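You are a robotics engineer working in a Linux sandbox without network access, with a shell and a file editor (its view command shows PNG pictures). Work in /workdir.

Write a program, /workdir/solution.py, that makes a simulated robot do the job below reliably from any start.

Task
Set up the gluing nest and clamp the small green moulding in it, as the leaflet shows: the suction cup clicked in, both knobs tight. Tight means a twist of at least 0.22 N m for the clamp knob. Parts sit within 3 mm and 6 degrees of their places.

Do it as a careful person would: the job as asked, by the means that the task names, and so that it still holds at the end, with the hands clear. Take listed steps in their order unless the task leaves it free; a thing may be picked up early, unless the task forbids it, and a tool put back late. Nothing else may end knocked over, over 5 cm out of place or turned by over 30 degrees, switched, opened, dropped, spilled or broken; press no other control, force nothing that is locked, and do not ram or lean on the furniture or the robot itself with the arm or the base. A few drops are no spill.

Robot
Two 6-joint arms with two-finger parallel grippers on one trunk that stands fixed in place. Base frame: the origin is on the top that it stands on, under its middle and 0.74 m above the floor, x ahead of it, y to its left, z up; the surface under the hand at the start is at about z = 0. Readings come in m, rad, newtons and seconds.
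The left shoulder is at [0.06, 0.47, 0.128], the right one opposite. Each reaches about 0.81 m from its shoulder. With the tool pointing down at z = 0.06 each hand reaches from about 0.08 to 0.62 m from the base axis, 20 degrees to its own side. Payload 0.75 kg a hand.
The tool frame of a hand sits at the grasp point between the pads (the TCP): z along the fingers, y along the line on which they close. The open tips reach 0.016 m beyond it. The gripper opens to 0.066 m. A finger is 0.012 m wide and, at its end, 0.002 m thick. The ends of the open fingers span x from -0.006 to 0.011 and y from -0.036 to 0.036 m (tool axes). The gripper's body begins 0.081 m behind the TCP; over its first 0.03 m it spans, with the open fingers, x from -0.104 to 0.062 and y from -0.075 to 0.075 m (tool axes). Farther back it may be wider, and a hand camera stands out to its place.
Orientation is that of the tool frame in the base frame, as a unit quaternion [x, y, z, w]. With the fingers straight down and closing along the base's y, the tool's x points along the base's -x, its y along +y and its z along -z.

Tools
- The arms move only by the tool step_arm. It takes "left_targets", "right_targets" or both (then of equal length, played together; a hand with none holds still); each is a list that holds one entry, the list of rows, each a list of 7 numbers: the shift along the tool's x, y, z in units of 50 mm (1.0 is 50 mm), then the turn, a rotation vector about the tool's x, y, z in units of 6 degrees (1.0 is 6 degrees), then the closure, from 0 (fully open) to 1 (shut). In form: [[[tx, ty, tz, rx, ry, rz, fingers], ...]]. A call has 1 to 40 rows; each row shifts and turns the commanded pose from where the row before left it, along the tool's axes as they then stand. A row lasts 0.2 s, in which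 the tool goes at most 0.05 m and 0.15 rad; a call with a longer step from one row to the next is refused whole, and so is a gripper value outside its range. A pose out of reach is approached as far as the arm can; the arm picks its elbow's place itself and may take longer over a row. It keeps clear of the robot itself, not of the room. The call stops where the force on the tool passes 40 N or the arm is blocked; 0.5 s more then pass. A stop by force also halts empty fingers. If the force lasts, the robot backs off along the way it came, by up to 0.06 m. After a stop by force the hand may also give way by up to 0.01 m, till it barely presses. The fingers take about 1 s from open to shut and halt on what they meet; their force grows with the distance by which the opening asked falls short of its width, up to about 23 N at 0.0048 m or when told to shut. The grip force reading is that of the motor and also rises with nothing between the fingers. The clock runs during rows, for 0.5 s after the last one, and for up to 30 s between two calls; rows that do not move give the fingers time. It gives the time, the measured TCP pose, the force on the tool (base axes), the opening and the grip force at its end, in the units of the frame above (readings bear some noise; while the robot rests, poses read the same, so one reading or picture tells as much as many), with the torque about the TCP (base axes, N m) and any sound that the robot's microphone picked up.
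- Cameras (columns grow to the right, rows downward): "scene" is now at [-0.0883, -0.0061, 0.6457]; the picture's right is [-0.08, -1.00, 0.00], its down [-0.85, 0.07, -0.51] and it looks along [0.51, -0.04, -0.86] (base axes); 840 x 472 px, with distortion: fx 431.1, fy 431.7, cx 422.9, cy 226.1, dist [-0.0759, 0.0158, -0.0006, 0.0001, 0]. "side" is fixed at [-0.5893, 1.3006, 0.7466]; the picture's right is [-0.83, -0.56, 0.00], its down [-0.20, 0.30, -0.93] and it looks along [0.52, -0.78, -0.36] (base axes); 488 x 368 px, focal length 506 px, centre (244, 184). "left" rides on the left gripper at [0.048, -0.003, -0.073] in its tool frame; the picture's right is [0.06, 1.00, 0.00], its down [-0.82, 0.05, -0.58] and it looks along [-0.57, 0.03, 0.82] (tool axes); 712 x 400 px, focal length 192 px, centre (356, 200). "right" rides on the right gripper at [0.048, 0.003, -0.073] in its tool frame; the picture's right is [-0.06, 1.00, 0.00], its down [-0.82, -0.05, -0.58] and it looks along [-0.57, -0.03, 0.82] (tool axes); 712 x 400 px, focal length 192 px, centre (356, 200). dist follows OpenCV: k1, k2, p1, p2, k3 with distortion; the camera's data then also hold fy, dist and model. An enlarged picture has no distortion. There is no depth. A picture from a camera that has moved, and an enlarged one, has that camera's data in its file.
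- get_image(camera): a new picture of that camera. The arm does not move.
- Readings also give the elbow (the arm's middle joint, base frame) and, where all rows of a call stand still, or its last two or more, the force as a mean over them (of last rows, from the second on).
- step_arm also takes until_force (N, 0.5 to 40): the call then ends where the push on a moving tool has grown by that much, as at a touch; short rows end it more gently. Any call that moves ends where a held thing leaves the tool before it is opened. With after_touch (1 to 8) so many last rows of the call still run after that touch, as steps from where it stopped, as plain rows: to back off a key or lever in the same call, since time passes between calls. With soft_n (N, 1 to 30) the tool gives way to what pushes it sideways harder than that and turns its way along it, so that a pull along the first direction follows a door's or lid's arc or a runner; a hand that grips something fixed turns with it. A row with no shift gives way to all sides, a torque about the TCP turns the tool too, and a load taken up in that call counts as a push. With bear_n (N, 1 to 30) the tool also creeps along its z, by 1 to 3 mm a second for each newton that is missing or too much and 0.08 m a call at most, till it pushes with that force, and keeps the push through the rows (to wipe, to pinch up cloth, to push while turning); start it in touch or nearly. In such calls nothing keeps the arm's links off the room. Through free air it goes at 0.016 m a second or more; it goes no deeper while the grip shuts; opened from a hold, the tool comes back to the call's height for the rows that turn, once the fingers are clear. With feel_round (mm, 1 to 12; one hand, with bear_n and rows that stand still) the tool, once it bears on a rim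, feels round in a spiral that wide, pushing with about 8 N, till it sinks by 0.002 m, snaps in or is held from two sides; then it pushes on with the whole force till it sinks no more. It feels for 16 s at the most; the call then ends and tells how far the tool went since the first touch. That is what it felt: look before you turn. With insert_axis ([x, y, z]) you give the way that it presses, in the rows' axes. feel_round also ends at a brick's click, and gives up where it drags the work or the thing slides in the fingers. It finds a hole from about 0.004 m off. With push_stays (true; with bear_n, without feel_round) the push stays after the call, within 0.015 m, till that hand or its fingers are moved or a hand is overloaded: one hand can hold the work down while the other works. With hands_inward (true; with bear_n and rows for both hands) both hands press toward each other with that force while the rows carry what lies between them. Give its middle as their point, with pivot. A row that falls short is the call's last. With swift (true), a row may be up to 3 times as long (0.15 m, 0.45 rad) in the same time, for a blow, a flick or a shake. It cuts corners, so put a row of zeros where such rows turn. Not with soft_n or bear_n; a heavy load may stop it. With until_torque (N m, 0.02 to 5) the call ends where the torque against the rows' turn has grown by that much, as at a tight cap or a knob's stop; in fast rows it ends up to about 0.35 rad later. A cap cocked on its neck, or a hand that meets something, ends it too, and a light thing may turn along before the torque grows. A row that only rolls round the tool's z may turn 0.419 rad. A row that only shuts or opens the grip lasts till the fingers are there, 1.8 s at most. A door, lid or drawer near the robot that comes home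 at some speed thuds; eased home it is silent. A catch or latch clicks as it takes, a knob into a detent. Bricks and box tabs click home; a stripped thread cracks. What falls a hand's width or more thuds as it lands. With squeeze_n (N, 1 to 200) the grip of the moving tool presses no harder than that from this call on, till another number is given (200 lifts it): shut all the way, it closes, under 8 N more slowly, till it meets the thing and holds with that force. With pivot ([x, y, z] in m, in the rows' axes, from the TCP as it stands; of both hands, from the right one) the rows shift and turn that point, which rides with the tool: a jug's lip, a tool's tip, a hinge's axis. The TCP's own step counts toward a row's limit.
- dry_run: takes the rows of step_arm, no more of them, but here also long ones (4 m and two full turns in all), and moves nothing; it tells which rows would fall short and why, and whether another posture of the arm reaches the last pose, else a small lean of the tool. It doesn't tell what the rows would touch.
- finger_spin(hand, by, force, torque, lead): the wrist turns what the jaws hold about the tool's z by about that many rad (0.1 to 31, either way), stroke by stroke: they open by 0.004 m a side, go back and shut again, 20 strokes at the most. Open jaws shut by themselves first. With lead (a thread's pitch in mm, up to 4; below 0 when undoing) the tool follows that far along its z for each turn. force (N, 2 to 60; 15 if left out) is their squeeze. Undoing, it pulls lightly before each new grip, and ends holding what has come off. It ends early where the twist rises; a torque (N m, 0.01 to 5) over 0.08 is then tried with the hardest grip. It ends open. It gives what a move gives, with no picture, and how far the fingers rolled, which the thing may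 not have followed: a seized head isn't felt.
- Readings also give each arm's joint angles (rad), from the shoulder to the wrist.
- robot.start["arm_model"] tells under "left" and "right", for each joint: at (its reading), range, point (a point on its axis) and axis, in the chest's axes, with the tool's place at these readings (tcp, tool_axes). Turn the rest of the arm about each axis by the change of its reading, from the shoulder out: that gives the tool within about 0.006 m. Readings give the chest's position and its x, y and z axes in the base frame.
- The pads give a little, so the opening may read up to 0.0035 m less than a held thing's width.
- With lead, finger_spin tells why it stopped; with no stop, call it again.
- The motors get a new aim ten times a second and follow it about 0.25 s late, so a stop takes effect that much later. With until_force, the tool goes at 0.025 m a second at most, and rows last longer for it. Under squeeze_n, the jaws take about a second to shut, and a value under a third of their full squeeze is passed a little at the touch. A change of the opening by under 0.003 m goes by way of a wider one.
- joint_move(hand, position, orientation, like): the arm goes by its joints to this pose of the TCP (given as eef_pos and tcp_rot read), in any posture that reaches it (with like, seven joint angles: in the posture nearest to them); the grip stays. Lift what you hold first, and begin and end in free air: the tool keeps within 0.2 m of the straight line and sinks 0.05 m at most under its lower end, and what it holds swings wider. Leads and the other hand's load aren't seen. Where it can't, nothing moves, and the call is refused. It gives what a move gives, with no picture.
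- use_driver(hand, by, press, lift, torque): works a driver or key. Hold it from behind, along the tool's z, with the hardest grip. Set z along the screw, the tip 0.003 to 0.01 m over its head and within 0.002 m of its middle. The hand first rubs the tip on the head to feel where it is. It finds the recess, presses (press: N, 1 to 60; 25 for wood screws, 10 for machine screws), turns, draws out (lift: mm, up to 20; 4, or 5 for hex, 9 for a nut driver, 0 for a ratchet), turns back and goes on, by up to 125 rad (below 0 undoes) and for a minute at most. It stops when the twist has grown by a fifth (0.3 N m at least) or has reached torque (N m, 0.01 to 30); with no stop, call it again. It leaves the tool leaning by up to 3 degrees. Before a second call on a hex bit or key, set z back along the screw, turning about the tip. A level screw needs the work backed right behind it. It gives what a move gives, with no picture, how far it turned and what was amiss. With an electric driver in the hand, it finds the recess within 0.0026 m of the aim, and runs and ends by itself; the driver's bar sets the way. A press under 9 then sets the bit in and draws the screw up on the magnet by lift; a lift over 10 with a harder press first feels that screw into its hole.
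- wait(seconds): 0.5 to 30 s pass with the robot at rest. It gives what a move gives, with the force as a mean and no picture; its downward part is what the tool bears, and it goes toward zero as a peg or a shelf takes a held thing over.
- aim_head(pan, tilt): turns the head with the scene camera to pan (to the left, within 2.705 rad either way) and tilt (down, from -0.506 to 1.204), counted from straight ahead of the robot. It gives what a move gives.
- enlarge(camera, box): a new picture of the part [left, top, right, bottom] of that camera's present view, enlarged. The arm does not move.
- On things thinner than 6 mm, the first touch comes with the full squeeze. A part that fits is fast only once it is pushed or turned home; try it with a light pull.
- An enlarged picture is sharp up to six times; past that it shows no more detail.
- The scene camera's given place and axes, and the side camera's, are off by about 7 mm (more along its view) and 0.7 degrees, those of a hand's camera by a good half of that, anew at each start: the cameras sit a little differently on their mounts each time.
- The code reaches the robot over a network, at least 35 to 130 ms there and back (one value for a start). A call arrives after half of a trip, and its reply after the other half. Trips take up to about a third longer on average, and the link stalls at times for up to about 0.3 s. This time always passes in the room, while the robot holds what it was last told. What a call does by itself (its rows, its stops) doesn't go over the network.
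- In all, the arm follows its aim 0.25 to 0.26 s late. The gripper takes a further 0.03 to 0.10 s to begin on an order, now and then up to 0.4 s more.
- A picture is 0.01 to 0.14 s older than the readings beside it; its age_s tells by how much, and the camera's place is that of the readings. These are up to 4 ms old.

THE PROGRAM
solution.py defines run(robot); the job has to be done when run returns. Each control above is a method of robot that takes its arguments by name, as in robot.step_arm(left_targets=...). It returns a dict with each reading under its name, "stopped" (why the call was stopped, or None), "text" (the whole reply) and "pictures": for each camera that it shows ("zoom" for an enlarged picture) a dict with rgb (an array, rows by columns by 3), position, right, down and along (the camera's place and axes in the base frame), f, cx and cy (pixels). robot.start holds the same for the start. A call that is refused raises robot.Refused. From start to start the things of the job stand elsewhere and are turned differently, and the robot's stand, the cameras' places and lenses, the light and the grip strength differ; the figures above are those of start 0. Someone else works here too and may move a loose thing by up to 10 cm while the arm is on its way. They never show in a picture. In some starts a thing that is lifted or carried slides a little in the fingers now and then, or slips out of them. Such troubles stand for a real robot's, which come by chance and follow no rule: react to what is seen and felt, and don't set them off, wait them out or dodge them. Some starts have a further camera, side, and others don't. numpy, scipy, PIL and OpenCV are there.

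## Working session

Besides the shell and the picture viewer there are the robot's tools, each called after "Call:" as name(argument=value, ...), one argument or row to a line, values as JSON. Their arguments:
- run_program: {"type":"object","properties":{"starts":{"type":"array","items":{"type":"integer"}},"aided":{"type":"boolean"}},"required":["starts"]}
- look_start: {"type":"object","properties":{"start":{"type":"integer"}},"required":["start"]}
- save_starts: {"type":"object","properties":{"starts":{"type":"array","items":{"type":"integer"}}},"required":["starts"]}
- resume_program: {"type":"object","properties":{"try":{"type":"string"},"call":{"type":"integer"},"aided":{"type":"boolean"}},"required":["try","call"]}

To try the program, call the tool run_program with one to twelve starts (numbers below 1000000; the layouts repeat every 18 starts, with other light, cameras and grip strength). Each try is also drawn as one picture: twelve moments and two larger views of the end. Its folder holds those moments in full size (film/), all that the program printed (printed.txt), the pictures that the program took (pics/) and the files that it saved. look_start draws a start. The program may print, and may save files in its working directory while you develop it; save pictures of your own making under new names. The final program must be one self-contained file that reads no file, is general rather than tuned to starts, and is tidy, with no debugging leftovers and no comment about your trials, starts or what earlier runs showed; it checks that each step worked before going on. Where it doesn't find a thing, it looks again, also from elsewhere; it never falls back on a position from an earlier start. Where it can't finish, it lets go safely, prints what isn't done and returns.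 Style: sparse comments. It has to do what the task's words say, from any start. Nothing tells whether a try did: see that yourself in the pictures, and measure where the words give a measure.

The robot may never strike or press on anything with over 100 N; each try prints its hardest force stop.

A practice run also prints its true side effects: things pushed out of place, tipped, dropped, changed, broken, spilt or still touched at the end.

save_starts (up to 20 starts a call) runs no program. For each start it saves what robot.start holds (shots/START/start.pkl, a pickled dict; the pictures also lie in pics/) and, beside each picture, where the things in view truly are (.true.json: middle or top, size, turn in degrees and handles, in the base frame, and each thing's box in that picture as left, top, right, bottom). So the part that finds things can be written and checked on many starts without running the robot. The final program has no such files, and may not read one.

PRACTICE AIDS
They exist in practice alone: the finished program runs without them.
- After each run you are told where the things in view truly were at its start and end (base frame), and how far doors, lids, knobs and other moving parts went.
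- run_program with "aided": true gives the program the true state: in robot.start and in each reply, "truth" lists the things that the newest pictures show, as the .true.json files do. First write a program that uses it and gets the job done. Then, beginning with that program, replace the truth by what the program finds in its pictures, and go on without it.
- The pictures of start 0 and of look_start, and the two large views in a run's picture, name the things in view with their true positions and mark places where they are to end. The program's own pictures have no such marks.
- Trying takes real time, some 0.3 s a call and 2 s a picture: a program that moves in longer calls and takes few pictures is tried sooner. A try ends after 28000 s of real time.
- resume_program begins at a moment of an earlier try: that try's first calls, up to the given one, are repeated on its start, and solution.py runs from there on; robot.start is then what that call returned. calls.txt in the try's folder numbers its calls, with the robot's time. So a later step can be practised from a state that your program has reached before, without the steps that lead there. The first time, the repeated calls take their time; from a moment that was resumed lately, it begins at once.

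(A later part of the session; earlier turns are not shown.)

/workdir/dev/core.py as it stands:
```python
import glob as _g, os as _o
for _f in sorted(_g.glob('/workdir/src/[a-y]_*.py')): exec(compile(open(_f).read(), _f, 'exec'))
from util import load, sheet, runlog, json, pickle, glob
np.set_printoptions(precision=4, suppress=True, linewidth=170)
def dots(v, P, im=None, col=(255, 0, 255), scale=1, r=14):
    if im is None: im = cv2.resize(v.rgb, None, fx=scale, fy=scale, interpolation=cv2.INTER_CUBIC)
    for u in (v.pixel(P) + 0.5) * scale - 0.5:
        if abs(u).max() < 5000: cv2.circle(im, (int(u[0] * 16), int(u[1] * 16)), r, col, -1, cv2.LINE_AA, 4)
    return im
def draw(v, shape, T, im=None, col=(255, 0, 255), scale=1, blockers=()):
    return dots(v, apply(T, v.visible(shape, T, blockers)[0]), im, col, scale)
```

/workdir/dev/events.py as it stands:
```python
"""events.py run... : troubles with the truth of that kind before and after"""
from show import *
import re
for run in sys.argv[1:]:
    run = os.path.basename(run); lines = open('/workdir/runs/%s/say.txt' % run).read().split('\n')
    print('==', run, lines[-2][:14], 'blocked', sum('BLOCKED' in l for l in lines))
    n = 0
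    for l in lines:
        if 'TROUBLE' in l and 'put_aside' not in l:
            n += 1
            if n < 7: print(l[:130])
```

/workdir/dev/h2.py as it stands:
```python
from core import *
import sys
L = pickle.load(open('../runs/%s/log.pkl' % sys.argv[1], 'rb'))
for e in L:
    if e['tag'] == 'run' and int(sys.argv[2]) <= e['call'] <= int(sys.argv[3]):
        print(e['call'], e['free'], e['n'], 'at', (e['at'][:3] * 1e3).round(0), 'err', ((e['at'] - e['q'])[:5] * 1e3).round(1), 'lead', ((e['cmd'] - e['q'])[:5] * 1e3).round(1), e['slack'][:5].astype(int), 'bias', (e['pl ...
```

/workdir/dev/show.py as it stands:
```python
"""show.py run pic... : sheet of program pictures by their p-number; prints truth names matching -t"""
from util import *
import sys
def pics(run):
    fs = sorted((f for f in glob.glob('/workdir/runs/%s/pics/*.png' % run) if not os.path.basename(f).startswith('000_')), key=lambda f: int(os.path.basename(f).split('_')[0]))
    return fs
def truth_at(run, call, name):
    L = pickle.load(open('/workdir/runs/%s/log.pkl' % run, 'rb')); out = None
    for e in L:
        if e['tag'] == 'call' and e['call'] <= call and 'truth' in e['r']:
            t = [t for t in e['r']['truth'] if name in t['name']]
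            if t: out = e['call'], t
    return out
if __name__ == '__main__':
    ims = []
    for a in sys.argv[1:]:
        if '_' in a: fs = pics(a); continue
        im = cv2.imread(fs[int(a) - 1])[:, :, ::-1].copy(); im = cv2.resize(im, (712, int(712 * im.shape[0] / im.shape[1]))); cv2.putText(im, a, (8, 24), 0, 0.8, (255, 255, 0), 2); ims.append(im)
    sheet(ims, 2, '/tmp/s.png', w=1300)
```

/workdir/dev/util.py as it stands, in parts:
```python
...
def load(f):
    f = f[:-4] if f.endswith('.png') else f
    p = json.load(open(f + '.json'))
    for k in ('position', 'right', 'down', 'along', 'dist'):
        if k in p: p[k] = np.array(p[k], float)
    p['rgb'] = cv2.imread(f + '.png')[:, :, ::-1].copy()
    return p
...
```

Call:
run_program(
  starts=[4,6,13,14,15,16,17,18,21,22,24,29],
  aided=true,
)

```text
start 4: the program ran to its end; ended at 887 s after 522 calls; force stops 0; side effects: none; picture: runs/023_start4/film.png
truly, at the start (base frame, m): nest pin middle [0.534, 0.319, 0.028], turned -113.0 degrees; nest pin middle [0.422, 0.408, 0.028], turned -38.0 degrees; nest pin middle [0.336, 0.205, 0.028], turned 58.0 degrees; small green moulding middle [0.1, 0.199, 0.011], turned 104.0 degrees; rest block middle [0.525, -0.258, 0.016], turned -120.0 degrees; brass spacer middle [0.238, -0.172, 0.018], turned -150.0 degrees; clamp strap middle [0.305, -0.242, 0.006], turned 109.0 degrees; clamp washer middle [0.428, -0.195, 0.027], turned -90.0 degrees; rest block middle [0.589, -0.364, 0.016], turned -54.0 degrees; brass spacer middle [0.126, -0.353, 0.018], turned -158.0 degrees; clamp strap middle [0.339, -0.446, 0.006], turned 12.0 degrees; clamp washer middle [0.428, -0.245, 0.027], turned -87.0 degrees; suction cup middle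 [0.425, 0.055, 0.022], turned 69.0 degrees; clamp knob middle [0.421, -0.329, 0.012], turned 97.0 degrees; clamp knob middle [0.314, -0.344, 0.012], turned 15.0 degrees; leaflet middle [0.573, 0.003, 0.133], turned -92.0 degrees
truly, at the end (base frame, m): nest pin middle [0.246, 0.045, 0.033], turned -172.0 degrees; nest pin middle [0.33, -0.045, 0.033], turned -98.0 degrees; nest pin middle [0.246, -0.045, 0.033], turned 14.0 degrees; small green moulding middle [0.302, 0.0, 0.062], turned -90.0 degrees; rest block middle [0.288, 0.048, 0.036], turned -90.0 degrees; brass spacer middle [0.288, 0.091, 0.038], turned -179.0 degrees; clamp strap middle [0.288, 0.086, 0.061], turned 90.0 degrees; clamp washer middle [0.288, 0.091, 0.07], turned 14.0 degrees; rest block middle [0.288, -0.048, 0.036], turned 90.0 degrees; brass spacer middle [0.289, -0.09, 0.038], turned -128.0 degrees; clamp strap middle [0.288, -0.086, 0.061], turned -90.0 degrees; clamp washer middle [0.288, -0.089, 0.07], turned 17.0 degrees; suction cup middle [0.288, 0.0, 0.03], turned 55.0 degrees; clamp knob middle [0.288, 0.09, 0.083], turned 104.0 degrees; clamp knob middle [0.288, -0.09, 0.084], turned 77.0 degrees

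start 6: the program ran to its end; ended at 933 s after 508 calls; force stops 0; side effects: none; picture: runs/023_start6/film.png
truly, at the start (base frame, m): nest pin middle [0.246, 0.414, 0.028], turned -116.0 degrees; nest pin middle [0.409, 0.336, 0.028], turned -3.0 degrees; nest pin middle [0.38, 0.056, 0.028], turned -122.0 degrees; small green moulding middle [0.159, 0.248, 0.011], turned 13.0 degrees; rest block middle [0.199, -0.547, 0.016], turned 114.0 degrees; brass spacer middle [0.422, -0.417, 0.018], turned -155.0 degrees; clamp strap middle [0.18, -0.229, 0.006], turned -175.0 degrees; clamp washer middle [0.386, -0.227, 0.015], turned -97.0 degrees; rest block middle [0.315, -0.267, 0.016], turned 17.0 degrees; brass spacer middle [0.386, -0.467, 0.018], turned -165.0 degrees; clamp strap middle [0.179, -0.308, 0.006], turned -16.0 degrees; clamp washer middle [0.37, -0.271, 0.015], turned -87.0 degrees; suction cup middle [0.433, 0.206, 0.01], turned -113.0 degrees; clamp knob middle [0.263, -0.348, 0.012], turned 124.0 degrees; clamp knob middle [0.341, -0.4, 0.012], turned 130.0 degrees; leaflet middle [0.527, -0.042, 0.133], turned -91.0 degrees
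truly, at the end (base frame, m): nest pin middle [0.196, -0.005, 0.033], turned -176.0 degrees; nest pin middle [0.196, -0.095, 0.033], turned 80.0 degrees; nest pin middle [0.28, -0.095, 0.033], turned -17.0 degrees; small green moulding middle [0.252, -0.051, 0.062], turned -90.0 degrees; rest block middle [0.238, -0.098, 0.036], turned -90.0 degrees; brass spacer middle [0.238, -0.14, 0.038], turned -20.0 degrees; clamp strap middle [0.238, 0.035, 0.061], turned 90.0 degrees; clamp washer middle [0.238, 0.04, 0.07], turned -98.0 degrees; rest block middle [0.238, -0.002, 0.036], turned 90.0 degrees; brass spacer middle [0.238, 0.04, 0.038], turned -45.0 degrees; clamp strap middle [0.238, -0.135, 0.061], turned -90.0 degrees; clamp washer middle [0.239, -0.14, 0.07], turned -58.0 degrees; suction cup middle [0.238, -0.05, 0.03], turned -176.0 degrees; clamp knob middle [0.238, -0.14, 0.084], turned -164.0 degrees; clamp knob middle [0.238, 0.04, 0.084], turned -180.0 degrees

start 13: the program ran to its end; ended at 883 s after 508 calls; force stops 0; side effects: none; picture: runs/023_start13/film.png
truly, at the start (base frame, m): nest pin middle [0.501, 0.296, 0.028], turned 35.0 degrees; nest pin middle [0.483, 0.43, 0.028], turned 42.0 degrees; nest pin middle [0.345, 0.175, 0.028], turned -83.0 degrees; small green moulding middle [0.194, 0.254, 0.011], turned 33.0 degrees; rest block middle [0.332, -0.397, 0.016], turned 11.0 degrees; brass spacer middle [0.294, -0.217, 0.018], turned 157.0 degrees; clamp strap middle [0.539, -0.422, 0.006], turned 90.0 degrees; clamp washer middle [0.428, -0.195, 0.027], turned -90.0 degrees; rest block middle [0.203, -0.169, 0.016], turned 85.0 degrees; brass spacer middle [0.351, -0.485, 0.018], turned -107.0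 degrees; clamp strap middle [0.24, -0.387, 0.006], turned 46.0 degrees; clamp washer middle [0.428, -0.245, 0.027], turned -90.0 degrees; suction cup middle [0.384, -0.067, 0.022], turned 24.0 degrees; clamp knob middle [0.508, -0.306, 0.012], turned 92.0 degrees; clamp knob middle [0.329, -0.163, 0.012], turned -44.0 degrees; leaflet middle [0.569, 0.003, 0.133], turned -91.0 degrees
truly, at the end (base frame, m): nest pin middle [0.246, 0.045, 0.033], turned 36.0 degrees; nest pin middle [0.33, -0.045, 0.033], turned -18.0 degrees; nest pin middle [0.246, -0.045, 0.033], turned -97.0 degrees; small green moulding middle [0.303, 0.001, 0.062], turned -90.0 degrees; rest block middle [0.288, -0.048, 0.036], turned 90.0 degrees; brass spacer middle [0.288, 0.09, 0.038], turned 157.0 degrees; clamp strap middle [0.288, 0.086, 0.061], turned 90.0 degrees; clamp washer middle [0.288, 0.091, 0.07], turned 15.0 degrees; rest block middle [0.288, 0.048, 0.036], turned 90.0 degrees; brass spacer middle [0.288, -0.09, 0.038], turned 14.0 degrees; clamp strap middle [0.288, -0.086, 0.061], turned -90.0 degrees; clamp washer middle [0.288, -0.09, 0.07], turned 15.0 degrees; suction cup middle [0.288, 0.0, 0.03], turned 25.0 degrees; clamp knob middle [0.288, 0.09, 0.084], turned -164.0 degrees; clamp knob middle [0.288, -0.09, 0.084], turned -118.0 degrees

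start 14: the program ran to its end; ended at 885 s after 502 calls; force stops 0; side effects: none; picture: runs/023_start14/film.png
truly, at the start (base frame, m): nest pin middle [0.466, 0.151, 0.01], turned -174.0 degrees; nest pin middle [0.401, 0.265, 0.028], turned 127.0 degrees; nest pin middle [0.383, 0.333, 0.01], turned -96.0 degrees; small green moulding middle [0.236, 0.34, 0.011], turned -149.0 degrees; rest block middle [0.467, -0.023, 0.016], turned 93.0 degrees; brass spacer middle [0.487, -0.412, 0.018], turned 168.0 degrees; clamp strap middle [0.386, -0.23, 0.006], turned -151.0 degrees; clamp washer middle [0.478, -0.145, 0.027], turned -90.0 degrees; rest block middle [0.364, -0.133, 0.016], turned -123.0 degrees; brass spacer middle [0.284, -0.4, 0.018], turned 160.0 degrees; clamp strap middle [0.239, -0.154, 0.006], turned 151.0 degrees; clamp washer middle [0.478, -0.195, 0.027], turned -90.0 degrees; suction cup middle [0.465, 0.112, 0.022], turned -119.0 degrees; clamp knob middle [0.136, -0.297, 0.012], turned -82.0 degrees; clamp knob middle [0.193, 0.01, 0.012], turned -69.0 degrees; leaflet middle [0.619, 0.06, 0.133], turned -88.0 degrees
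truly, at the end (base frame, m): nest pin middle [0.296, 0.095, 0.033], turned -109.0 degrees; nest pin middle [0.38, 0.005, 0.033], turned 97.0 degrees; nest pin middle [0.296, 0.005, 0.033], turned 108.0 degrees; small green moulding middle [0.352, 0.049, 0.062], turned -90.0 degrees; rest block middle [0.338, 0.002, 0.036], turned 90.0 degrees; brass spacer middle [0.338, 0.14, 0.038], turned -102.0 degrees; clamp strap middle [0.338, -0.036, 0.061], turned -89.0 degrees; clamp washer middle [0.338, 0.141, 0.07], turned 16.0 degrees; rest block middle [0.338, 0.098, 0.036], turned -90.0 degrees; brass spacer middle [0.338, -0.04, 0.038], turned -79.0 degrees; clamp strap middle [0.338, 0.136, 0.061], turned 90.0 degrees; clamp washer middle [0.338, -0.04, 0.07], turned 15.0 degrees; suction cup middle [0.338, 0.05, 0.03], turned -162.0 degrees; clamp knob middle [0.338, -0.04, 0.084], turned -154.0 degrees; clamp knob middle [0.338, 0.14, 0.084], turned -147.0 degrees

start 15: the program ran to its end; ended at 892 s after 507 calls; force stops 0; side effects: none; picture: runs/023_start15/film.png
truly, at the start (base frame, m): nest pin middle [0.434, 0.165, 0.028], turned -156.0 degrees; nest pin middle [0.276, 0.235, 0.028], turned -141.0 degrees; nest pin middle [0.509, 0.277, 0.028], turned -123.0 degrees; small green moulding middle [0.159, 0.217, 0.011], turned -3.0 degrees; rest block middle [0.096, -0.016, 0.016], turned -164.0 degrees; brass spacer middle [0.038, -0.114, 0.018], turned 17.0 degrees; clamp strap middle [0.346, -0.132, 0.006], turned 88.0 degrees; clamp washer middle [0.378, -0.245, 0.027], turned -90.0 degrees; rest block middle [0.32, -0.368, 0.016], turned -114.0 degrees; brass spacer middle [0.181, -0.315, 0.018], turned 121.0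 degrees; clamp strap middle [0.248, -0.422, 0.006], turned 73.0 degrees; clamp washer middle [0.378, -0.295, 0.027], turned -90.0 degrees; suction cup middle [0.316, 0.367, 0.022], turned 125.0 degrees; clamp knob middle [0.501, -0.376, 0.012], turned 140.0 degrees; clamp knob middle [0.244, -0.252, 0.012], turned -58.0 degrees; leaflet middle [0.528, -0.089, 0.133], turned -90.0 degrees
truly, at the end (base frame, m): nest pin middle [0.28, -0.095, 0.033], turned 160.0 degrees; nest pin middle [0.196, -0.095, 0.033], turned -51.0 degrees; nest pin middle [0.196, -0.005, 0.033], turned 28.0 degrees; small green moulding middle [0.253, -0.051, 0.062], turned -90.0 degrees; rest block middle [0.238, -0.098, 0.036], turned -90.0 degrees; brass spacer middle [0.238, -0.14, 0.038], turned -73.0 degrees; clamp strap middle [0.238, -0.135, 0.061], turned -90.0 degrees; clamp washer middle [0.238, -0.139, 0.07], turned 15.0 degrees; rest block middle [0.238, -0.002, 0.036], turned -90.0 degrees; brass spacer middle [0.238, 0.041, 0.038], turned 174.0 degrees; clamp strap middle [0.238, 0.036, 0.061], turned 90.0 degrees; clamp washer middle [0.238, 0.04, 0.07], turned 15.0 degrees; suction cup middle [0.238, -0.05, 0.03], turned 140.0 degrees; clamp knob middle [0.238, -0.14, 0.084], turned -60.0 degrees; clamp knob middle [0.238, 0.04, 0.084], turned -44.0 degrees

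start 16: the program ran to its end; ended at 913 s after 515 calls; force stops 0; side effects: none; picture: runs/023_start16/film.png
truly, at the start (base frame, m): nest pin middle [0.245, 0.357, 0.028], turned 128.0 degrees; nest pin middle [0.173, 0.144, 0.011], turned -176.0 degrees; nest pin middle [0.395, 0.374, 0.028], turned -109.0 degrees; small green moulding middle [0.197, 0.222, 0.011], turned -74.0 degrees; rest block middle [0.052, -0.08, 0.016], turned 3.0 degrees; brass spacer middle [0.223, -0.377, 0.018], turned -19.0 degrees; clamp strap middle [0.491, -0.285, 0.006], turned 15.0 degrees; clamp washer middle [0.378, -0.245, 0.027], turned -90.0 degrees; rest block middle [0.162, -0.271, 0.016], turned 23.0 degrees; brass spacer middle [0.237, -0.301, 0.018], turned 128.0 degrees; clamp strap middle [0.316, -0.422, 0.006], turned -134.0 degrees; clamp washer middle [0.378, -0.295, 0.027], turned -90.0 degrees; suction cup middle [0.428, 0.279, 0.01], turned 63.0 degrees; clamp knob middle [0.476, -0.34, 0.012], turned 87.0 degrees; clamp knob middle [0.532, -0.474, 0.012], turned 74.0 degrees; leaflet middle [0.53, 0.001, 0.133], turned -91.0 degrees
truly, at the end (base frame, m): nest pin middle [0.196, -0.095, 0.033], turned 128.0 degrees; nest pin middle [0.196, -0.005, 0.033], turned 96.0 degrees; nest pin middle [0.28, -0.095, 0.033], turned -94.0 degrees; small green moulding middle [0.252, -0.051, 0.062], turned -90.0 degrees; rest block middle [0.238, -0.098, 0.036], turned -90.0 degrees; brass spacer middle [0.238, -0.14, 0.038], turned -64.0 degrees; clamp strap middle [0.237, -0.136, 0.061], turned -90.0 degrees; clamp washer middle [0.238, 0.04, 0.07], turned 15.0 degrees; rest block middle [0.238, -0.002, 0.036], turned 90.0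 degrees; brass spacer middle [0.238, 0.04, 0.038], turned 113.0 degrees; clamp strap middle [0.238, 0.036, 0.061], turned 90.0 degrees; clamp washer middle [0.238, -0.14, 0.07], turned 15.0 degrees; suction cup middle [0.238, -0.05, 0.03], turned 4.0 degrees; clamp knob middle [0.238, 0.04, 0.084], turned 140.0 degrees; clamp knob middle [0.238, -0.14, 0.084], turned -28.0 degrees

start 17: the program ran to its end; ended at 897 s after 501 calls; force stops 0; side effects: none; picture: runs/023_start17/film.png
truly, at the start (base frame, m): nest pin middle [0.365, 0.182, 0.028], turned -87.0 degrees; nest pin middle [0.324, 0.15, 0.028], turned -2.0 degrees; nest pin middle [0.438, 0.005, 0.028], turned 80.0 degrees; small green moulding middle [0.288, 0.34, 0.011], turned 128.0 degrees; rest block middle [0.279, -0.487, 0.016], turned -179.0 degrees; brass spacer middle [0.357, -0.249, 0.018], turned -84.0 degrees; clamp strap middle [0.213, -0.453, 0.006], turned 16.0 degrees; clamp washer middle [0.478, -0.245, 0.027], turned -90.0 degrees; rest block middle [0.331, -0.406, 0.016], turned 1.0 degrees; brass spacer middle [0.303, -0.207, 0.018], turned 142.0 degrees; clamp strap middle [0.265, -0.334, 0.006], turned 121.0 degrees; clamp washer middle [0.478, -0.295, 0.027], turned -90.0 degrees; suction cup middle [0.46, -0.067, 0.022], turned 79.0 degrees; clamp knob middle [0.458, -0.444, 0.012], turned -137.0 degrees; clamp knob middle [0.595, -0.434, 0.012], turned -155.0 degrees; leaflet middle [0.617, -0.05, 0.133], turned -90.0 degrees
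truly, at the end (base frame, m): nest pin middle [0.296, -0.005, 0.033], turned -101.0 degrees; nest pin middle [0.296, -0.095, 0.033], turned -17.0 degrees; nest pin middle [0.38, -0.095, 0.033], turned -160.0 degrees; small green moulding middle [0.352, -0.051, 0.062], turned -90.0 degrees; rest block middle [0.338, -0.098, 0.036], turned -90.0 degrees; brass spacer middle [0.338, 0.04, 0.038], turned 6.0 degrees; clamp strap middle [0.337, -0.135, 0.061], turned -90.0 degrees; clamp washer middle [0.338, -0.14, 0.07], turned -165.0 degrees; rest block middle [0.338, -0.002, 0.036], turned 90.0 degrees; brass spacer middle [0.339, -0.14, 0.038], turned 127.0 degrees; clamp strap middle [0.338, 0.036, 0.061], turned 90.0 degrees; clamp washer middle [0.338, 0.04, 0.07], turned -165.0 degrees; suction cup middle [0.338, -0.05, 0.03], turned 94.0 degrees; clamp knob middle [0.338, -0.14, 0.084], turned -89.0 degrees; clamp knob middle [0.338, 0.04, 0.084], turned -72.0 degrees

start 18: the program ran to its end; ended at 1666 s after 847 calls; force stops 0; side effects: none; picture: runs/023_start18/film.png
truly, at the start (base frame, m): nest pin middle [0.626, 0.258, 0.028], turned 131.0 degrees; nest pin middle [0.497, 0.311, 0.028], turned -48.0 degrees; nest pin middle [0.337, 0.169, 0.028], turned 140.0 degrees; small green moulding middle [0.302, 0.339, 0.011], turned -105.0 degrees; rest block middle [0.406, -0.097, 0.016], turned -31.0 degrees; brass spacer middle [0.096, -0.073, 0.018], turned 148.0 degrees; clamp strap middle [0.624, -0.392, 0.006], turned -112.0 degrees; clamp washer middle [0.428, -0.195, 0.027], turned -90.0 degrees; rest block middle [0.442, -0.444, 0.016], turned 127.0 degrees; brass spacer middle [0.195, -0.338, 0.018], turned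 94.0 degrees; clamp strap middle [0.351, -0.239, 0.006], turned -57.0 degrees; clamp washer middle [0.428, -0.245, 0.027], turned -90.0 degrees; suction cup middle [0.217, 0.211, 0.022], turned -57.0 degrees; clamp knob middle [0.462, -0.312, 0.012], turned -94.0 degrees; clamp knob middle [0.294, -0.546, 0.012], turned -99.0 degrees; leaflet middle [0.573, 0.013, 0.133], turned -90.0 degrees
truly, at the end (base frame, m): nest pin middle [0.246, 0.045, 0.033], turned -155.0 degrees; nest pin middle [0.246, -0.045, 0.033], turned -94.0 degrees; nest pin middle [0.33, -0.045, 0.033], turned 155.0 degrees; small green moulding middle [0.302, 0.001, 0.062], turned -90.0 degrees; rest block middle [0.288, 0.048, 0.036], turned 90.0 degrees; brass spacer middle [0.289, 0.09, 0.038], turned 147.0 degrees; clamp strap middle [0.288, -0.086, 0.061], turned -89.0 degrees; clamp washer middle [0.288, -0.09, 0.07], turned -165.0 degrees; rest block middle [0.288, -0.048, 0.036], turned -90.0 degrees; brass spacer middle [0.289, -0.09, 0.038], turned 49.0 degrees; clamp strap middle [0.289, 0.086, 0.061], turned 91.0 degrees; clamp washer middle [0.288, 0.09, 0.07], turned 111.0 degrees; suction cup middle [0.288, 0.0, 0.03], turned -90.0 degrees; clamp knob middle [0.288, -0.09, 0.084], turned -29.0 degrees; clamp knob middle [0.288, 0.09, 0.084], turned -81.0 degrees

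start 21: the program ran to its end; ended at 943 s after 516 calls; force stops 0; side effects: none; picture: runs/023_start21/film.png
truly, at the start (base frame, m): nest pin middle [0.366, -0.105, 0.028], turned -39.0 degrees; nest pin middle [0.374, 0.012, 0.028], turned -136.0 degrees; nest pin middle [0.282, 0.131, 0.01], turned -96.0 degrees; small green moulding middle [0.137, 0.227, 0.011], turned 158.0 degrees; rest block middle [0.112, -0.323, 0.016], turned -144.0 degrees; brass spacer middle [0.562, -0.308, 0.018], turned 53.0 degrees; clamp strap middle [0.256, -0.488, 0.006], turned -124.0 degrees; clamp washer middle [0.378, -0.245, 0.027], turned -90.0 degrees; rest block middle [0.223, -0.267, 0.016], turned -144.0 degrees; brass spacer middle [0.061, -0.312, 0.018], turned 88.0 degrees; clamp strap middle [0.439, -0.406, 0.006], turned 166.0 degrees; clamp washer middle [0.378, -0.295, 0.027], turned -90.0 degrees; suction cup middle [0.219, 0.102, 0.01], turned -12.0 degrees; clamp knob middle [0.202, -0.344, 0.012], turned -98.0 degrees; clamp knob middle [0.373, -0.18, 0.012], turned -179.0 degrees; leaflet middle [0.525, -0.05, 0.133], turned -88.0 degrees
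truly, at the end (base frame, m): nest pin middle [0.28, -0.094, 0.033], turned -24.0 degrees; nest pin middle [0.196, -0.095, 0.033], turned -165.0 degrees; nest pin middle [0.196, -0.005, 0.033], turned 78.0 degrees; small green moulding middle [0.252, -0.048, 0.062], turned -90.0 degrees; rest block middle [0.238, -0.098, 0.036], turned -90.0 degrees; brass spacer middle [0.238, 0.04, 0.038], turned 105.0 degrees; clamp strap middle [0.238, -0.135, 0.061], turned -90.0 degrees; clamp washer middle [0.238, 0.04, 0.07], turned 15.0 degrees; rest block middle [0.238, -0.002, 0.036], turned -90.0 degrees; brass spacer middle [0.238, -0.141, 0.038], turned 148.0 degrees; clamp strap middle [0.238, 0.035, 0.061], turned 90.0 degrees; clamp washer middle [0.238, -0.139, 0.07], turned 15.0 degrees; suction cup middle [0.238, -0.05, 0.03], turned 3.0 degrees; clamp knob middle [0.238, -0.14, 0.084], turned 166.0 degrees; clamp knob middle [0.238, 0.04, 0.084], turned 26.0 degrees

start 22: the program ran to its end; ended at 879 s after 498 calls; force stops 0; side effects: none; picture: runs/023_start22/film.png
truly, at the start (base frame, m): nest pin middle [0.534, 0.319, 0.028], turned -113.0 degrees; nest pin middle [0.422, 0.408, 0.028], turned -38.0 degrees; nest pin middle [0.336, 0.205, 0.028], turned 58.0 degrees; small green moulding middle [0.1, 0.199, 0.011], turned 104.0 degrees; rest block middle [0.525, -0.258, 0.016], turned -120.0 degrees; brass spacer middle [0.238, -0.172, 0.018], turned -150.0 degrees; clamp strap middle [0.305, -0.242, 0.006], turned 109.0 degrees; clamp washer middle [0.428, -0.195, 0.027], turned -90.0 degrees; rest block middle [0.589, -0.364, 0.016], turned -54.0 degrees; brass spacer middle [0.126, -0.353, 0.018], turned -158.0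 degrees; clamp strap middle [0.339, -0.446, 0.006], turned 12.0 degrees; clamp washer middle [0.428, -0.245, 0.027], turned -87.0 degrees; suction cup middle [0.425, 0.055, 0.022], turned 69.0 degrees; clamp knob middle [0.421, -0.329, 0.012], turned 97.0 degrees; clamp knob middle [0.314, -0.344, 0.012], turned 15.0 degrees; leaflet middle [0.573, 0.003, 0.133], turned -92.0 degrees
truly, at the end (base frame, m): nest pin middle [0.246, 0.045, 0.033], turned -172.0 degrees; nest pin middle [0.33, -0.045, 0.033], turned -83.0 degrees; nest pin middle [0.246, -0.045, 0.033], turned 29.0 degrees; small green moulding middle [0.301, 0.0, 0.062], turned -90.0 degrees; rest block middle [0.288, -0.048, 0.036], turned 90.0 degrees; brass spacer middle [0.288, 0.09, 0.038], turned -164.0 degrees; clamp strap middle [0.288, 0.086, 0.061], turned 90.0 degrees; clamp washer middle [0.288, -0.091, 0.07], turned 30.0 degrees; rest block middle [0.288, 0.048, 0.036], turned 90.0 degrees; brass spacer middle [0.288, -0.091, 0.038], turned -128.0 degrees; clamp strap middle [0.288, -0.086, 0.061], turned -90.0 degrees; clamp washer middle [0.288, 0.091, 0.07], turned 16.0 degrees; suction cup middle [0.288, 0.0, 0.03], turned -51.0 degrees; clamp knob middle [0.288, 0.09, 0.084], turned 177.0 degrees; clamp knob middle [0.288, -0.09, 0.084], turned 90.0 degrees

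start 24: the program ran to its end; ended at 1019 s after 550 calls; force stops 0; side effects: none; picture: runs/023_start24/film.png
truly, at the start (base frame, m): nest pin middle [0.246, 0.414, 0.028], turned -116.0 degrees; nest pin middle [0.409, 0.336, 0.028], turned -3.0 degrees; nest pin middle [0.38, 0.056, 0.028], turned -122.0 degrees; small green moulding middle [0.159, 0.248, 0.011], turned 13.0 degrees; rest block middle [0.199, -0.547, 0.016], turned 114.0 degrees; brass spacer middle [0.421, -0.417, 0.018], turned -155.0 degrees; clamp strap middle [0.18, -0.229, 0.006], turned -175.0 degrees; clamp washer middle [0.386, -0.227, 0.015], turned -97.0 degrees; rest block middle [0.315, -0.267, 0.016], turned 17.0 degrees; brass spacer middle [0.386, -0.468, 0.018], turned -165.0 degrees; clamp strap middle [0.178, -0.308, 0.006], turned -16.0 degrees; clamp washer middle [0.37, -0.271, 0.015], turned -87.0 degrees; suction cup middle [0.433, 0.206, 0.01], turned -113.0 degrees; clamp knob middle [0.263, -0.348, 0.012], turned 124.0 degrees; clamp knob middle [0.341, -0.4, 0.012], turned 130.0 degrees; leaflet middle [0.527, -0.042, 0.133], turned -91.0 degrees
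truly, at the end (base frame, m): nest pin middle [0.196, -0.095, 0.033], turned -37.0 degrees; nest pin middle [0.196, -0.005, 0.033], turned 133.0 degrees; nest pin middle [0.28, -0.095, 0.033], turned -18.0 degrees; small green moulding middle [0.252, -0.05, 0.062], turned -90.0 degrees; rest block middle [0.238, -0.098, 0.036], turned -90.0 degrees; brass spacer middle [0.238, -0.139, 0.038], turned -32.0 degrees; clamp strap middle [0.238, 0.035, 0.061], turned 90.0 degrees; clamp washer middle [0.239, 0.04, 0.07], turned -98.0 degrees; rest block middle [0.238, -0.002, 0.036], turned 90.0 degrees; brass spacer middle [0.238, 0.04, 0.038], turned -35.0 degrees; clamp strap middle [0.238, -0.136, 0.061], turned -90.0 degrees; clamp washer middle [0.238, -0.139, 0.07], turned -58.0 degrees; suction cup middle [0.238, -0.05, 0.03], turned -164.0 degrees; clamp knob middle [0.238, -0.14, 0.084], turned 45.0 degrees; clamp knob middle [0.238, 0.04, 0.083], turned -151.0 degrees

start 29: the program ran to its end; ended at 954 s after 537 calls; force stops 0; side effects: none; picture: runs/023_start29/film.png
truly, at the start (base frame, m): nest pin middle [0.112, 0.142, 0.028], turned 64.0 degrees; nest pin middle [0.315, 0.247, 0.01], turned -162.0 degrees; nest pin middle [0.372, 0.114, 0.028], turned 27.0 degrees; small green moulding middle [0.252, 0.44, 0.011], turned 125.0 degrees; rest block middle [0.181, -0.367, 0.016], turned 165.0 degrees; brass spacer middle [0.253, -0.124, 0.018], turned 75.0 degrees; clamp strap middle [0.385, -0.003, 0.006], turned 84.0 degrees; clamp washer middle [0.378, -0.145, 0.027], turned -90.0 degrees; rest block middle [0.342, -0.378, 0.016], turned -174.0 degrees; brass spacer middle [0.246, -0.402, 0.018], turned -149.0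 degrees; clamp strap middle [0.507, -0.24, 0.006], turned 108.0 degrees; clamp washer middle [0.378, -0.195, 0.027], turned -90.0 degrees; suction cup middle [0.431, 0.294, 0.01], turned 77.0 degrees; clamp knob middle [0.415, -0.366, 0.012], turned -142.0 degrees; clamp knob middle [0.096, -0.019, 0.012], turned -155.0 degrees; leaflet middle [0.528, 0.042, 0.133], turned -89.0 degrees
truly, at the end (base frame, m): nest pin middle [0.28, 0.005, 0.033], turned 155.0 degrees; nest pin middle [0.196, 0.095, 0.033], turned 32.0 degrees; nest pin middle [0.196, 0.005, 0.033], turned -3.0 degrees; small green moulding middle [0.251, 0.05, 0.062], turned -90.0 degrees; rest block middle [0.238, 0.002, 0.036], turned -90.0 degrees; brass spacer middle [0.238, 0.14, 0.038], turned 46.0 degrees; clamp strap middle [0.238, 0.136, 0.061], turned 89.0 degrees; clamp washer middle [0.238, -0.04, 0.07], turned 15.0 degrees; rest block middle [0.238, 0.098, 0.036], turned -90.0 degrees; brass spacer middle [0.238, -0.04, 0.038], turned -163.0 degrees; clamp strap middle [0.238, -0.035, 0.061], turned -90.0 degrees; clamp washer middle [0.238, 0.14, 0.07], turned 15.0 degrees; suction cup middle [0.238, 0.05, 0.03], turned 3.0 degrees; clamp knob middle [0.238, -0.04, 0.084], turned 139.0 degrees; clamp knob middle [0.238, 0.14, 0.084], turned 138.0 degrees
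```

```bash
cd /workdir/dev; cp -r ../src /tmp/src_023; python3 events.py ../runs/023* | cut -c1-200; for d in ../runs/023_start*; do echo "$(basename $d) jiggles $(grep -c JIGGLE $d/say.txt) tighten: $(grep -B1 'sight knob' $d/say.txt | grep tighten | awk '{printf "%s ", $6}') first: $(grep -A1 '  knob' $d/say.txt | grep tighten | awk '{printf "%s ", $6}') $(cat $d/printed.txt | head -3)"; done; grep -E "PLAN|TROUBLE|HUNT|BLOCKED|TEXT" ../runs/023_start18/say.txt | cut -c1-170
```

```text
== 023_start13  877.6 c506 p1 blocked 0
== 023_start14  879.6 c500 p1 blocked 0
 130.4 c74 p38 TROUBLE advance the rest block is not where it was
== 023_start15  884.3 c505 p1 blocked 1
 341.3 c214 p76 TROUBLE advance the spacer is not where it was
== 023_start16  907.6 c513 p1 blocked 0
== 023_start17  891.8 c499 p1 blocked 0
== 023_start18 1660.8 c845 p3 blocked 4
  37.9 c33 p28 TROUBLE travel out of the left arm's reach
  37.9 c33 p28 TROUBLE travel out of the left arm's reach
 423.9 c228 p106 TROUBLE advance the nest pin is not where it was
 496.5 c259 p124 TROUBLE advance no nest pin was found
 576.7 c298 p151 TROUBLE advance no nest pin was found
 666.8 c340 p178 TROUBLE advance the nest pin is not where it was
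== 023_start21  937.5 c514 p1 blocked 0
 382.5 c227 p76 TROUBLE advance the spacer is not in the hand
 383.4 c228 p76 TROUBLE lookout the right arm was stopped (stopped in row 1 (right hand): the held thing left the tool; the comman
 397.2 c234 p79 TROUBLE advance the spacer is not where it was
 427.5 c248 p83 TROUBLE advance the right arm was stopped (stopped in row 11 (right hand): the held thing left the tool; the comma
== 023_start22  873.1 c496 p1 blocked 0
== 023_start24 1013.5 c548 p1 blocked 1
 104.8 c58 p35 TROUBLE advance the left arm was stopped (stopped in row 13 (left hand): the held thing left the tool; the commande
 380.6 c198 p69 TROUBLE advance the left arm was stopped (stopped in row 5 (left hand): the held thing left the tool; the commande
== 023_start29  947.9 c535 p1 blocked 1
== 023_start4  882.0 c520 p1 blocked 1
 108.2 c71 p38 TROUBLE advance the rest block is not where it was
== 023_start6  928.0 c506 p1 blocked 0
023_start13 jiggles 0 tighten: 0.42 0.41  first: 0.18 0.16  
023_start14 jiggles 5 tighten: 0.43 0.42  first: 0.24 0.26  
023_start15 jiggles 3 tighten: 0.45 0.45  first: 0.27 0.23  
023_start16 jiggles 2 tighten: 0.41 0.43  first: 0.24 0.22  
023_start17 jiggles 0 tighten: 0.44 0.42  first: 0.20 0.18  
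023_start18 jiggles 13 tighten: 0.42 0.47  first: 0.16 0.18  
023_start21 jiggles 2 tighten: 0.44 0.42  first: 0.21 0.18  
023_start22 jiggles 0 tighten: 0.42 0.46  first: 0.21 0.22  
023_start24 jiggles 0 tighten: 0.51 0.46  first: 0.17 0.20  
023_start29 jiggles 3 tighten: 0.46 0.42  first: 0.24 0.16  
023_start4 jiggles 3 tighten: 0.42 0.43  first: 0.19 0.24  
023_start6 jiggles 4 tighten: 0.44 0.45  first: 0.20 0.20  
  37.9 c33 p28 TROUBLE travel out of the left arm's reach
  37.9 c33 p28 TROUBLE travel out of the left arm's reach
  80.5 c49 p36 HUNT ['nest pin'] [0.56 0.28 0.02]
  89.8 c52 p37 HUNT ['nest pin'] [ 0.56 -0.24  0.02]
  97.3 c57 p40 HUNT ['nest pin'] [ 0.37 -0.18  0.03]
 106.9 c59 p41 HUNT ['nest pin'] [0.42 0.29 0.02]
 113.5 c62 p42 HUNT ['nest pin'] [0.42 0.01 0.02]
 117.2 c70 p49 HUNT ['nest pin'] [ 0.42 -0.27  0.02]
 133.3 c79 p56 HUNT ['nest pin'] [0.21 0.29 0.02]
 151.9 c88 p63 HUNT ['nest pin'] [0.21 0.01 0.02]
 164.2 c93 p67 HUNT ['nest pin'] [0.31 0.06 0.03]
 175.6 c95 p68 HUNT ['nest pin'] [ 0.21 -0.27  0.02]
 183.6 c104 p75 PLAN suction cup left 0.02 from [198.09 221.9   21.9 ] direct tilt 0.20 open 42.00
 224.1 c121 p79    TEXT step_arm heard: snap
 225.5 c122 p79    TEXT step_arm heard: pop
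 233.9 c129 p81 PLAN rest block right 0.56 from [386.26 -86.3   16.33] direct tilt 10.04 open 56.00
 272.4 c152 p87 PLAN rest block right 0.35 from [ 420.84 -433.43   16.12] direct tilt 0.19 open 56.00
 315.7 c176 p93 PLAN nest pin left 0.68 from [317.72 179.94  28.77] direct tilt 10.17 open 30.30
 353.6 c199 p99 PLAN nest pin left 0.07 from [477.73 321.3   28.55] direct tilt 0.66 open 30.30
 393.0 c225 p105 PLAN nest pin right 12.14 from [ 398.48 -181.28   21.76] [ 380.   -428.27   14.78] tilt 2.10 open 30.30
 423.9 c228 p106 TROUBLE advance the nest pin is not where it was
 423.9 c228 p106 HUNT ['nest pin'] [ 0.4  -0.18  0.03]
 430.1 c230 p107 HUNT ['nest pin'] None
 433.5 c238 p114 HUNT ['nest pin'] [ 0.42 -0.27  0.02]
 447.8 c242 p117 HUNT ['nest pin'] [ 0.56 -0.24  0.02]
 456.1 c244 p118 HUNT ['nest pin'] [0.42 0.01 0.02]
 464.4 c247 p119 HUNT ['nest pin'] [ 0.21 -0.27  0.02]
 475.8 c250 p120 HUNT ['nest pin'] [0.21 0.01 0.02]
 480.6 c252 p121 HUNT ['nest pin'] [0.42 0.29 0.02]
 488.6 c255 p122 HUNT ['nest pin'] [0.56 0.28 0.02]
 491.2 c257 p123 HUNT ['nest pin'] [0.21 0.29 0.02]
 496.5 c259 p124 TROUBLE advance no nest pin was found
 496.5 c259 p124 HUNT ['nest pin'] [ 0.4  -0.18  0.03]
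 505.4 c264 p127 HUNT ['nest pin'] None
 514.2 c272 p134 HUNT ['nest pin'] [ 0.42 -0.27  0.02]
 527.9 c274 p135 HUNT ['nest pin'] [ 0.56 -0.24  0.02]
 529.9 c276 p136 HUNT ['nest pin'] [0.42 0.01 0.02]
 533.1 c278 p137 HUNT ['nest pin'] [ 0.21 -0.27  0.02]
 537.1 c280 p138 HUNT ['nest pin'] [0.21 0.01 0.02]
 541.4 c288 p145 HUNT ['nest pin'] [0.42 0.29 0.02]
 561.5 c294 p149 HUNT ['nest pin'] [0.56 0.28 0.02]
 573.1 c296 p150 HUNT ['nest pin'] [0.21 0.29 0.02]
 576.7 c298 p151 TROUBLE advance no nest pin was found
 576.7 c298 p151 HUNT ['nest pin'] [ 0.4  -0.18  0.03]
 584.8 c301 p152 HUNT ['nest pin'] None
 588.6 c309 p159 HUNT ['nest pin'] [ 0.42 -0.27  0.02]
 601.3 c313 p162 HUNT ['nest pin'] [ 0.56 -0.24  0.02]
 609.1 c316 p164 HUNT ['nest pin'] [ 0.41 -0.23  0.03]
 616.1 c324 p171 HUNT ['nest pin'] [0.42 0.01 0.02]
 631.6 c326 p172 HUNT ['nest pin'] [ 0.21 -0.27  0.02]
 636.0 c328 p173 HUNT ['nest pin'] [0.21 0.01 0.02]
 643.2 c330 p174 HUNT ['nest pin'] [0.42 0.29 0.02]
 651.8 c333 p175 HUNT ['nest pin'] [0.56 0.28 0.02]
 653.8 c335 p176 HUNT ['nest pin'] [0.21 0.29 0.02]
 657.8 c337 p177 PLAN nest pin right 0.06 from [ 407.2  -234.58   39.61] direct tilt 1.35 open 30.30
 666.8 c340 p178 TROUBLE advance the nest pin is not where it was
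 666.8 c340 p178 HUNT ['nest pin'] [ 0.41 -0.23  0.03]
 673.7 c342 p179 HUNT ['nest pin'] None
 676.9 c350 p186 HUNT ['nest pin'] [ 0.42 -0.27  0.02]
 689.4 c354 p189 HUNT ['nest pin'] [ 0.43 -0.18  0.03]
 698.9 c356 p190 HUNT ['nest pin'] [ 0.56 -0.24  0.02]
 703.9 c361 p194 HUNT ['nest pin'] [ 0.21 -0.27  0.02]
 715.4 c369 p201 HUNT ['nest pin'] [0.42 0.01 0.02]
 729.4 c371 p202 HUNT ['nest pin'] [0.21 0.01 0.02]
 732.3 c373 p203 HUNT ['nest pin'] [0.42 0.29 0.02]
 740.0 c376 p204 HUNT ['nest pin'] [0.56 0.28 0.02]
 741.9 c378 p205 HUNT ['nest pin'] [0.21 0.29 0.02]
 745.5 c380 p206 PLAN nest pin right 1.38 from [ 442.58 -170.22    9.85] [ 394.13 -424.48   14.78] tilt 12.40 open 30.30
 758.4 c383 p207 TROUBLE advance the nest pin lies otherwise than planned
 758.4 c383 p207 PLAN nest pin right 1.01 from [ 445.99 -162.91   10.73] [65.87 95.52 14.78] tilt 12.01 open 30.30
 771.9 c385 p208 TROUBLE advance the nest pin is not where it was
 771.9 c385 p208 HUNT ['nest pin'] [ 0.45 -0.16  0.03]
 780.2 c393 p215 HUNT ['nest pin'] None
 797.0 c401 p222 HUNT ['nest pin'] [ 0.42 -0.27  0.02]
 812.2 c409 p229 HUNT ['nest pin'] [ 0.56 -0.24  0.02]
 825.4 c413 p232 HUNT ['nest pin'] [0.42 0.01 0.02]
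 833.2 c415 p233 HUNT ['nest pin'] [ 0.21 -0.27  0.02]
 837.5 c417 p234 HUNT ['nest pin'] [0.21 0.01 0.02]
 841.1 c425 p241 HUNT ['nest pin'] [0.42 0.29 0.02]
 863.6 c428 p242 HUNT ['nest pin'] [0.56 0.28 0.02]
 868.6 c431 p244 PLAN nest pin left 4.13 from [607.51 268.03  29.11] direct tilt 40.38 open 30.30
 916.1 c455 p250 PLAN moulding left 0.01 from [269.79 353.71  11.03] direct tilt 0.05 open 34.00
 945.0 c472 p254    TEXT step_arm heard: snap
 951.1 c477 p256 PLAN spacer left 0.19 from [ 76.7  -61.16  17.27] direct tilt 0.36 open 36.00
 985.3 c500 p262 PLAN spacer right 0.15 from [ 174.85 -326.55   17.36] direct tilt 0.35 open 36.00
1025.6 c524 p268 PLAN strap right 1.97 from [ 332.85 -231.61    6.34] direct tilt 20.04 open 38.00
1062.5 c546 p274 PLAN strap right 6.90 from [ 601.35 -385.72    5.93] direct tilt 39.91 open 40.00
1111.5 c571 p280 PLAN washer right 2.66 from [ 407.87 -234.31   26.19] direct tilt 19.87 open 40.00
1153.4 c592 p284   BLOCKED
1175.7 c607 p288   BLOCKED
1204.9 c623 p291   BLOCKED
1231.8 c639 p294   BLOCKED
1234.4 c641 p295 TROUBLE advance the washer does not go onto its seat
1234.4 c641 p295 TROUBLE put_aside the washer cannot be set down as it is held
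1241.4 c645 p295 PLAN washer left 1.63 from [266.43 100.76  87.84] direct tilt 0.21 open 40.00
1255.6 c648 p296 TROUBLE advance the washer lies otherwise than planned
1255.6 c648 p296 PLAN washer left 2.00 from [267.62 100.98  83.78] direct tilt 16.72 open 40.00
1298.0 c670 p302 PLAN washer right 1.98 from [ 407.81 -184.28   26.39] direct tilt 0.47 open 40.00
1345.6 c693 p308 PLAN knob right 0.02 from [ 271.94 -534.68   12.11] [120.  20.   0.] tilt 0.59 open 51.00
1380.7 c710 p311 PLAN knob left 0.02 from [120.    20.    11.75] direct tilt 0.00 open 51.00
1503.3 c762 p316    TEXT step_arm stopped in row 26 (left hand): the torque grew by the amount asked; the commanded pose is now the measured one
1521.0 c776 p318 PLAN knob right 0.02 from [ 440.7  -300.6    12.51] direct tilt 0.51 open 51.00
1644.8 c832 p323    TEXT step_arm stopped in row 21 (right hand): the torque grew by the amount asked; the commanded pose is now the measured one
```

```bash
cd /workdir/dev; awk '$2=="c104",$2=="c129"' ../runs/023_start18/say.txt | cut -c1-150; python3 h2.py 023_start18 116 128; python3 - <<'E'
import pickle, numpy as np
L = pickle.load(open('../runs/023_start18/log.pkl','rb'))
for e in L:
    if e['tag']=='call' and 117<=e['call']<=128 and e['a'][0]=='step_arm':
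        r=e['r']; rows=np.array(e['kw']['left_targets'][0]); print(e['call'], len(rows), (rows[:,:3].sum(0)*50).round(1), rows[-1,6], r['left_eef_pos'], r['left_contact_force'], r['left_width'], r.get('heard'))
E
grep -h "heard" ../runs/018*/say.txt ../runs/023*/say.txt | awk '{$1="";$2="";$3=""; print}' | sort | uniq -c; for d in ../runs/023_start* ../runs/018_start*; do echo "$(basename $d): $(grep -E 'heard|  press' $d/say.txt | awk '{printf "%s:%s ", $2, ($4=="press" ? $5 : $7)}')"; done
```

```text
 183.6 c104 p75 seed nest pin [ 512. -584.] 0.18 0.13 22 [-0.16 14.66]
 183.6 c104 p75 PLAN suction cup left 0.02 from [198.09 221.9   21.9 ] direct tilt 0.20 open 42.00
 202.2 c107 p76   sight suction cup 1.00 44 [0.91 0.23] z -0.54 1.00
 208.6 c111 p76   width 25.00 of 26.00 miss [0.39 1.2 ]
 211.8 c114 p77   in hand 0.92 45 [-0.02 -0.16  0.21  0.08  0.04 -0.  ] w 25.00
 215.9 c116 p78   plate left 0.72 357 moved [-0.14  0.15  0.17]
 215.9 c117 p79   in hand 0.88 43 [ 0.19  0.1   0.25 -0.    0.49  0.  ] w 25.00
 221.1 c120 p79   lower [ 0.95 -2.65  5.98] ang [-0.39 -0.08  0.25] F 12.10
 224.1 c121 p79    TEXT step_arm heard: snap
 224.1 c121 p79   JIGGLE -4.66
 224.1 c121 p79   lower [-0.09 -0.1  -4.66] ang [0.2  0.   0.14] F 3.10
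 225.5 c122 p79    TEXT step_arm heard: pop
 225.5 c122 p79   lower [ 0.17 -0.2   3.39] ang [-0.25 -0.23  0.15] F -0.20
 226.9 c123 p79   lower [-0.2  -0.1   1.24] ang [-0.68 -0.42  0.13] F 0.60
 226.9 c124 p80   in hand 0.98 47 [-0.02 -0.02 -0.06 -0.12 -0.33  0.  ] w 25.00
 226.9 c124 p80   placed 0.45 1.14
 233.9 c129 p81   sight suction cup 0.98 48 [1.15 0.11] z 8.05 1.00
118 True 4 at [-1122.   656.  1102.] err [-1.9 -0.2  0.8  0.1 -0.7] lead [ -5.7 -21.2   6.9   1.5  -5.1] [-1  1  1 -1 -1] bias [ -1.6 -10.7   6. ]
119 True 1 at [-1122.   657.  1110.] err [-1.1 -0.3  3.3 -0.5 -3.1] lead [ -6.1 -21.5   9.9   1.   -7.8] [-1  1  1 -1 -1] bias [ -2.7 -10.7   6.6]
120 False 7 at [-1122.   661.  1141.] err [  0.5   1.   18.7   0.3 -12.8] lead [ -5.1 -16.4  27.2   1.3 -19.5] [-1  1  1 -1 -1] bias [ -3.4 -10.7   8.6]
122 False 3 at [-1123.   666.  1149.] err [ 0.6  7.8 -2.3 -1.7  0.3] lead [ -0.6 -51.1   6.2  -0.8  -6.3] [ 1 -1  1 -1 -1] bias [ -3.4 -10.7   8.6]
123 False 3 at [-1123.   658.  1171.] err [ 1.   6.6 -0.3 -1.5 -2.2] lead [ -0.2 -44.5   8.2  -0.6  -8.8] [ 1 -1  1 -1 -1] bias [ -3.4 -10.7   8.6]
127 True 5 at [-1124.   628.  1159.] err [-0.4  2.   7.  -0.2 -7.8] lead [ -1.7 -56.3   1.5   2.7  -7.4] [ 1 -1 -1 -1  1] bias [ -3.4 -10.7   8.6]
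128 True 3 at [-1123.   605.  1088.] err [-0.7  6.2 -5.8  0.5  1.6] lead [ -2.4 -50.6  -7.1   3.2  -2.7] [ 1 -1 -1 -1  1] bias [-3.4 -9.5 12.7]
118 5 [ 2.9 -1.3  9.8] 1.0 [0.2923, 0.0005, 0.0737] [1.4, -2.2, 1.6] 0.025 None
119 2 [ 0.1 -0.7  2.5] 1.0 [0.2922, 0.0002, 0.0719] [1.5, -2.9, 1.3] 0.025 None
120 8 [ 0.7 -0.8 13.9] 1.0 [0.292, -0.002, 0.0657] [1.4, -2.5, 12.1] 0.025 None
121 12 [0. 0. 0.] 1.0 [0.2911, -0.0001, 0.055] [4.6, -6.2, 3.1] 0.025 snap
122 4 [ -2.8   2.3 -16.7] 1.0 [0.2912, 0.0002, 0.0581] [2.7, -6.5, -0.2] 0.025 pop
123 4 [ 1.2 -0.1  6.2] 1.0 [0.2906, 0.0006, 0.0559] [3.4, -6.6, 0.6] 0.025 None
125 3 [-0.6 -0.1 -7.2] 1.0 [0.2906, 0.0008, 0.0598] [2.5, -5.9, 0.0] 0.025 None
126 4 [0. 0. 0.] 0.36363636363636365 [0.2902, 0.0007, 0.0597] [0.8, -0.5, 1.1] 0.042 None
127 5 [ -2.6   0.4 -19.7] 0.36363636363636365 [0.2906, 0.0006, 0.0749] [-1.3, 0.8, -2.1] 0.042 None
128 5 [ -0.6   0.9 -31.1] 0.36363636363636365 [0.2902, 0.002, 0.1063] [-0.9, -0.2, -2.9] 0.042 None
      2    TEXT step_arm heard: pop
     22    TEXT step_arm heard: snap
023_start13: c63:snap c63:9.20 
023_start14: c64:snap c67:pop 
023_start15: c65:snap c65:6.10 
023_start16: c86:snap c86:-0.70 
023_start17: c63:snap c63:10.70 
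023_start18: c121:snap c122:pop c472:snap 
023_start21: c67:snap 
023_start22: c65:snap c65:11.80 
023_start24: c113:5.20 c114:snap c114:8.90 
023_start29: c99:snap c99:9.90 
023_start4: c63:snap c63:12.40 
023_start6: c85:snap c85:9.30 
018_start1: c75:snap c75:2.90 
018_start10: c91:4.70 c92:snap c92:13.40 
018_start11: c101:snap 
018_start12: c66:snap c66:9.30 
018_start14: 
018_start2: c61:snap 
018_start4: 
018_start5: c66:snap 
018_start6: c101:snap 
018_start7: c90:snap c90:14.20 
018_start8: c63:snap c63:12.80 
018_start9: c117:13.20 c118:15.50 c119:17.80 c120:20.70 c121:22.30 c122:24.60 
```

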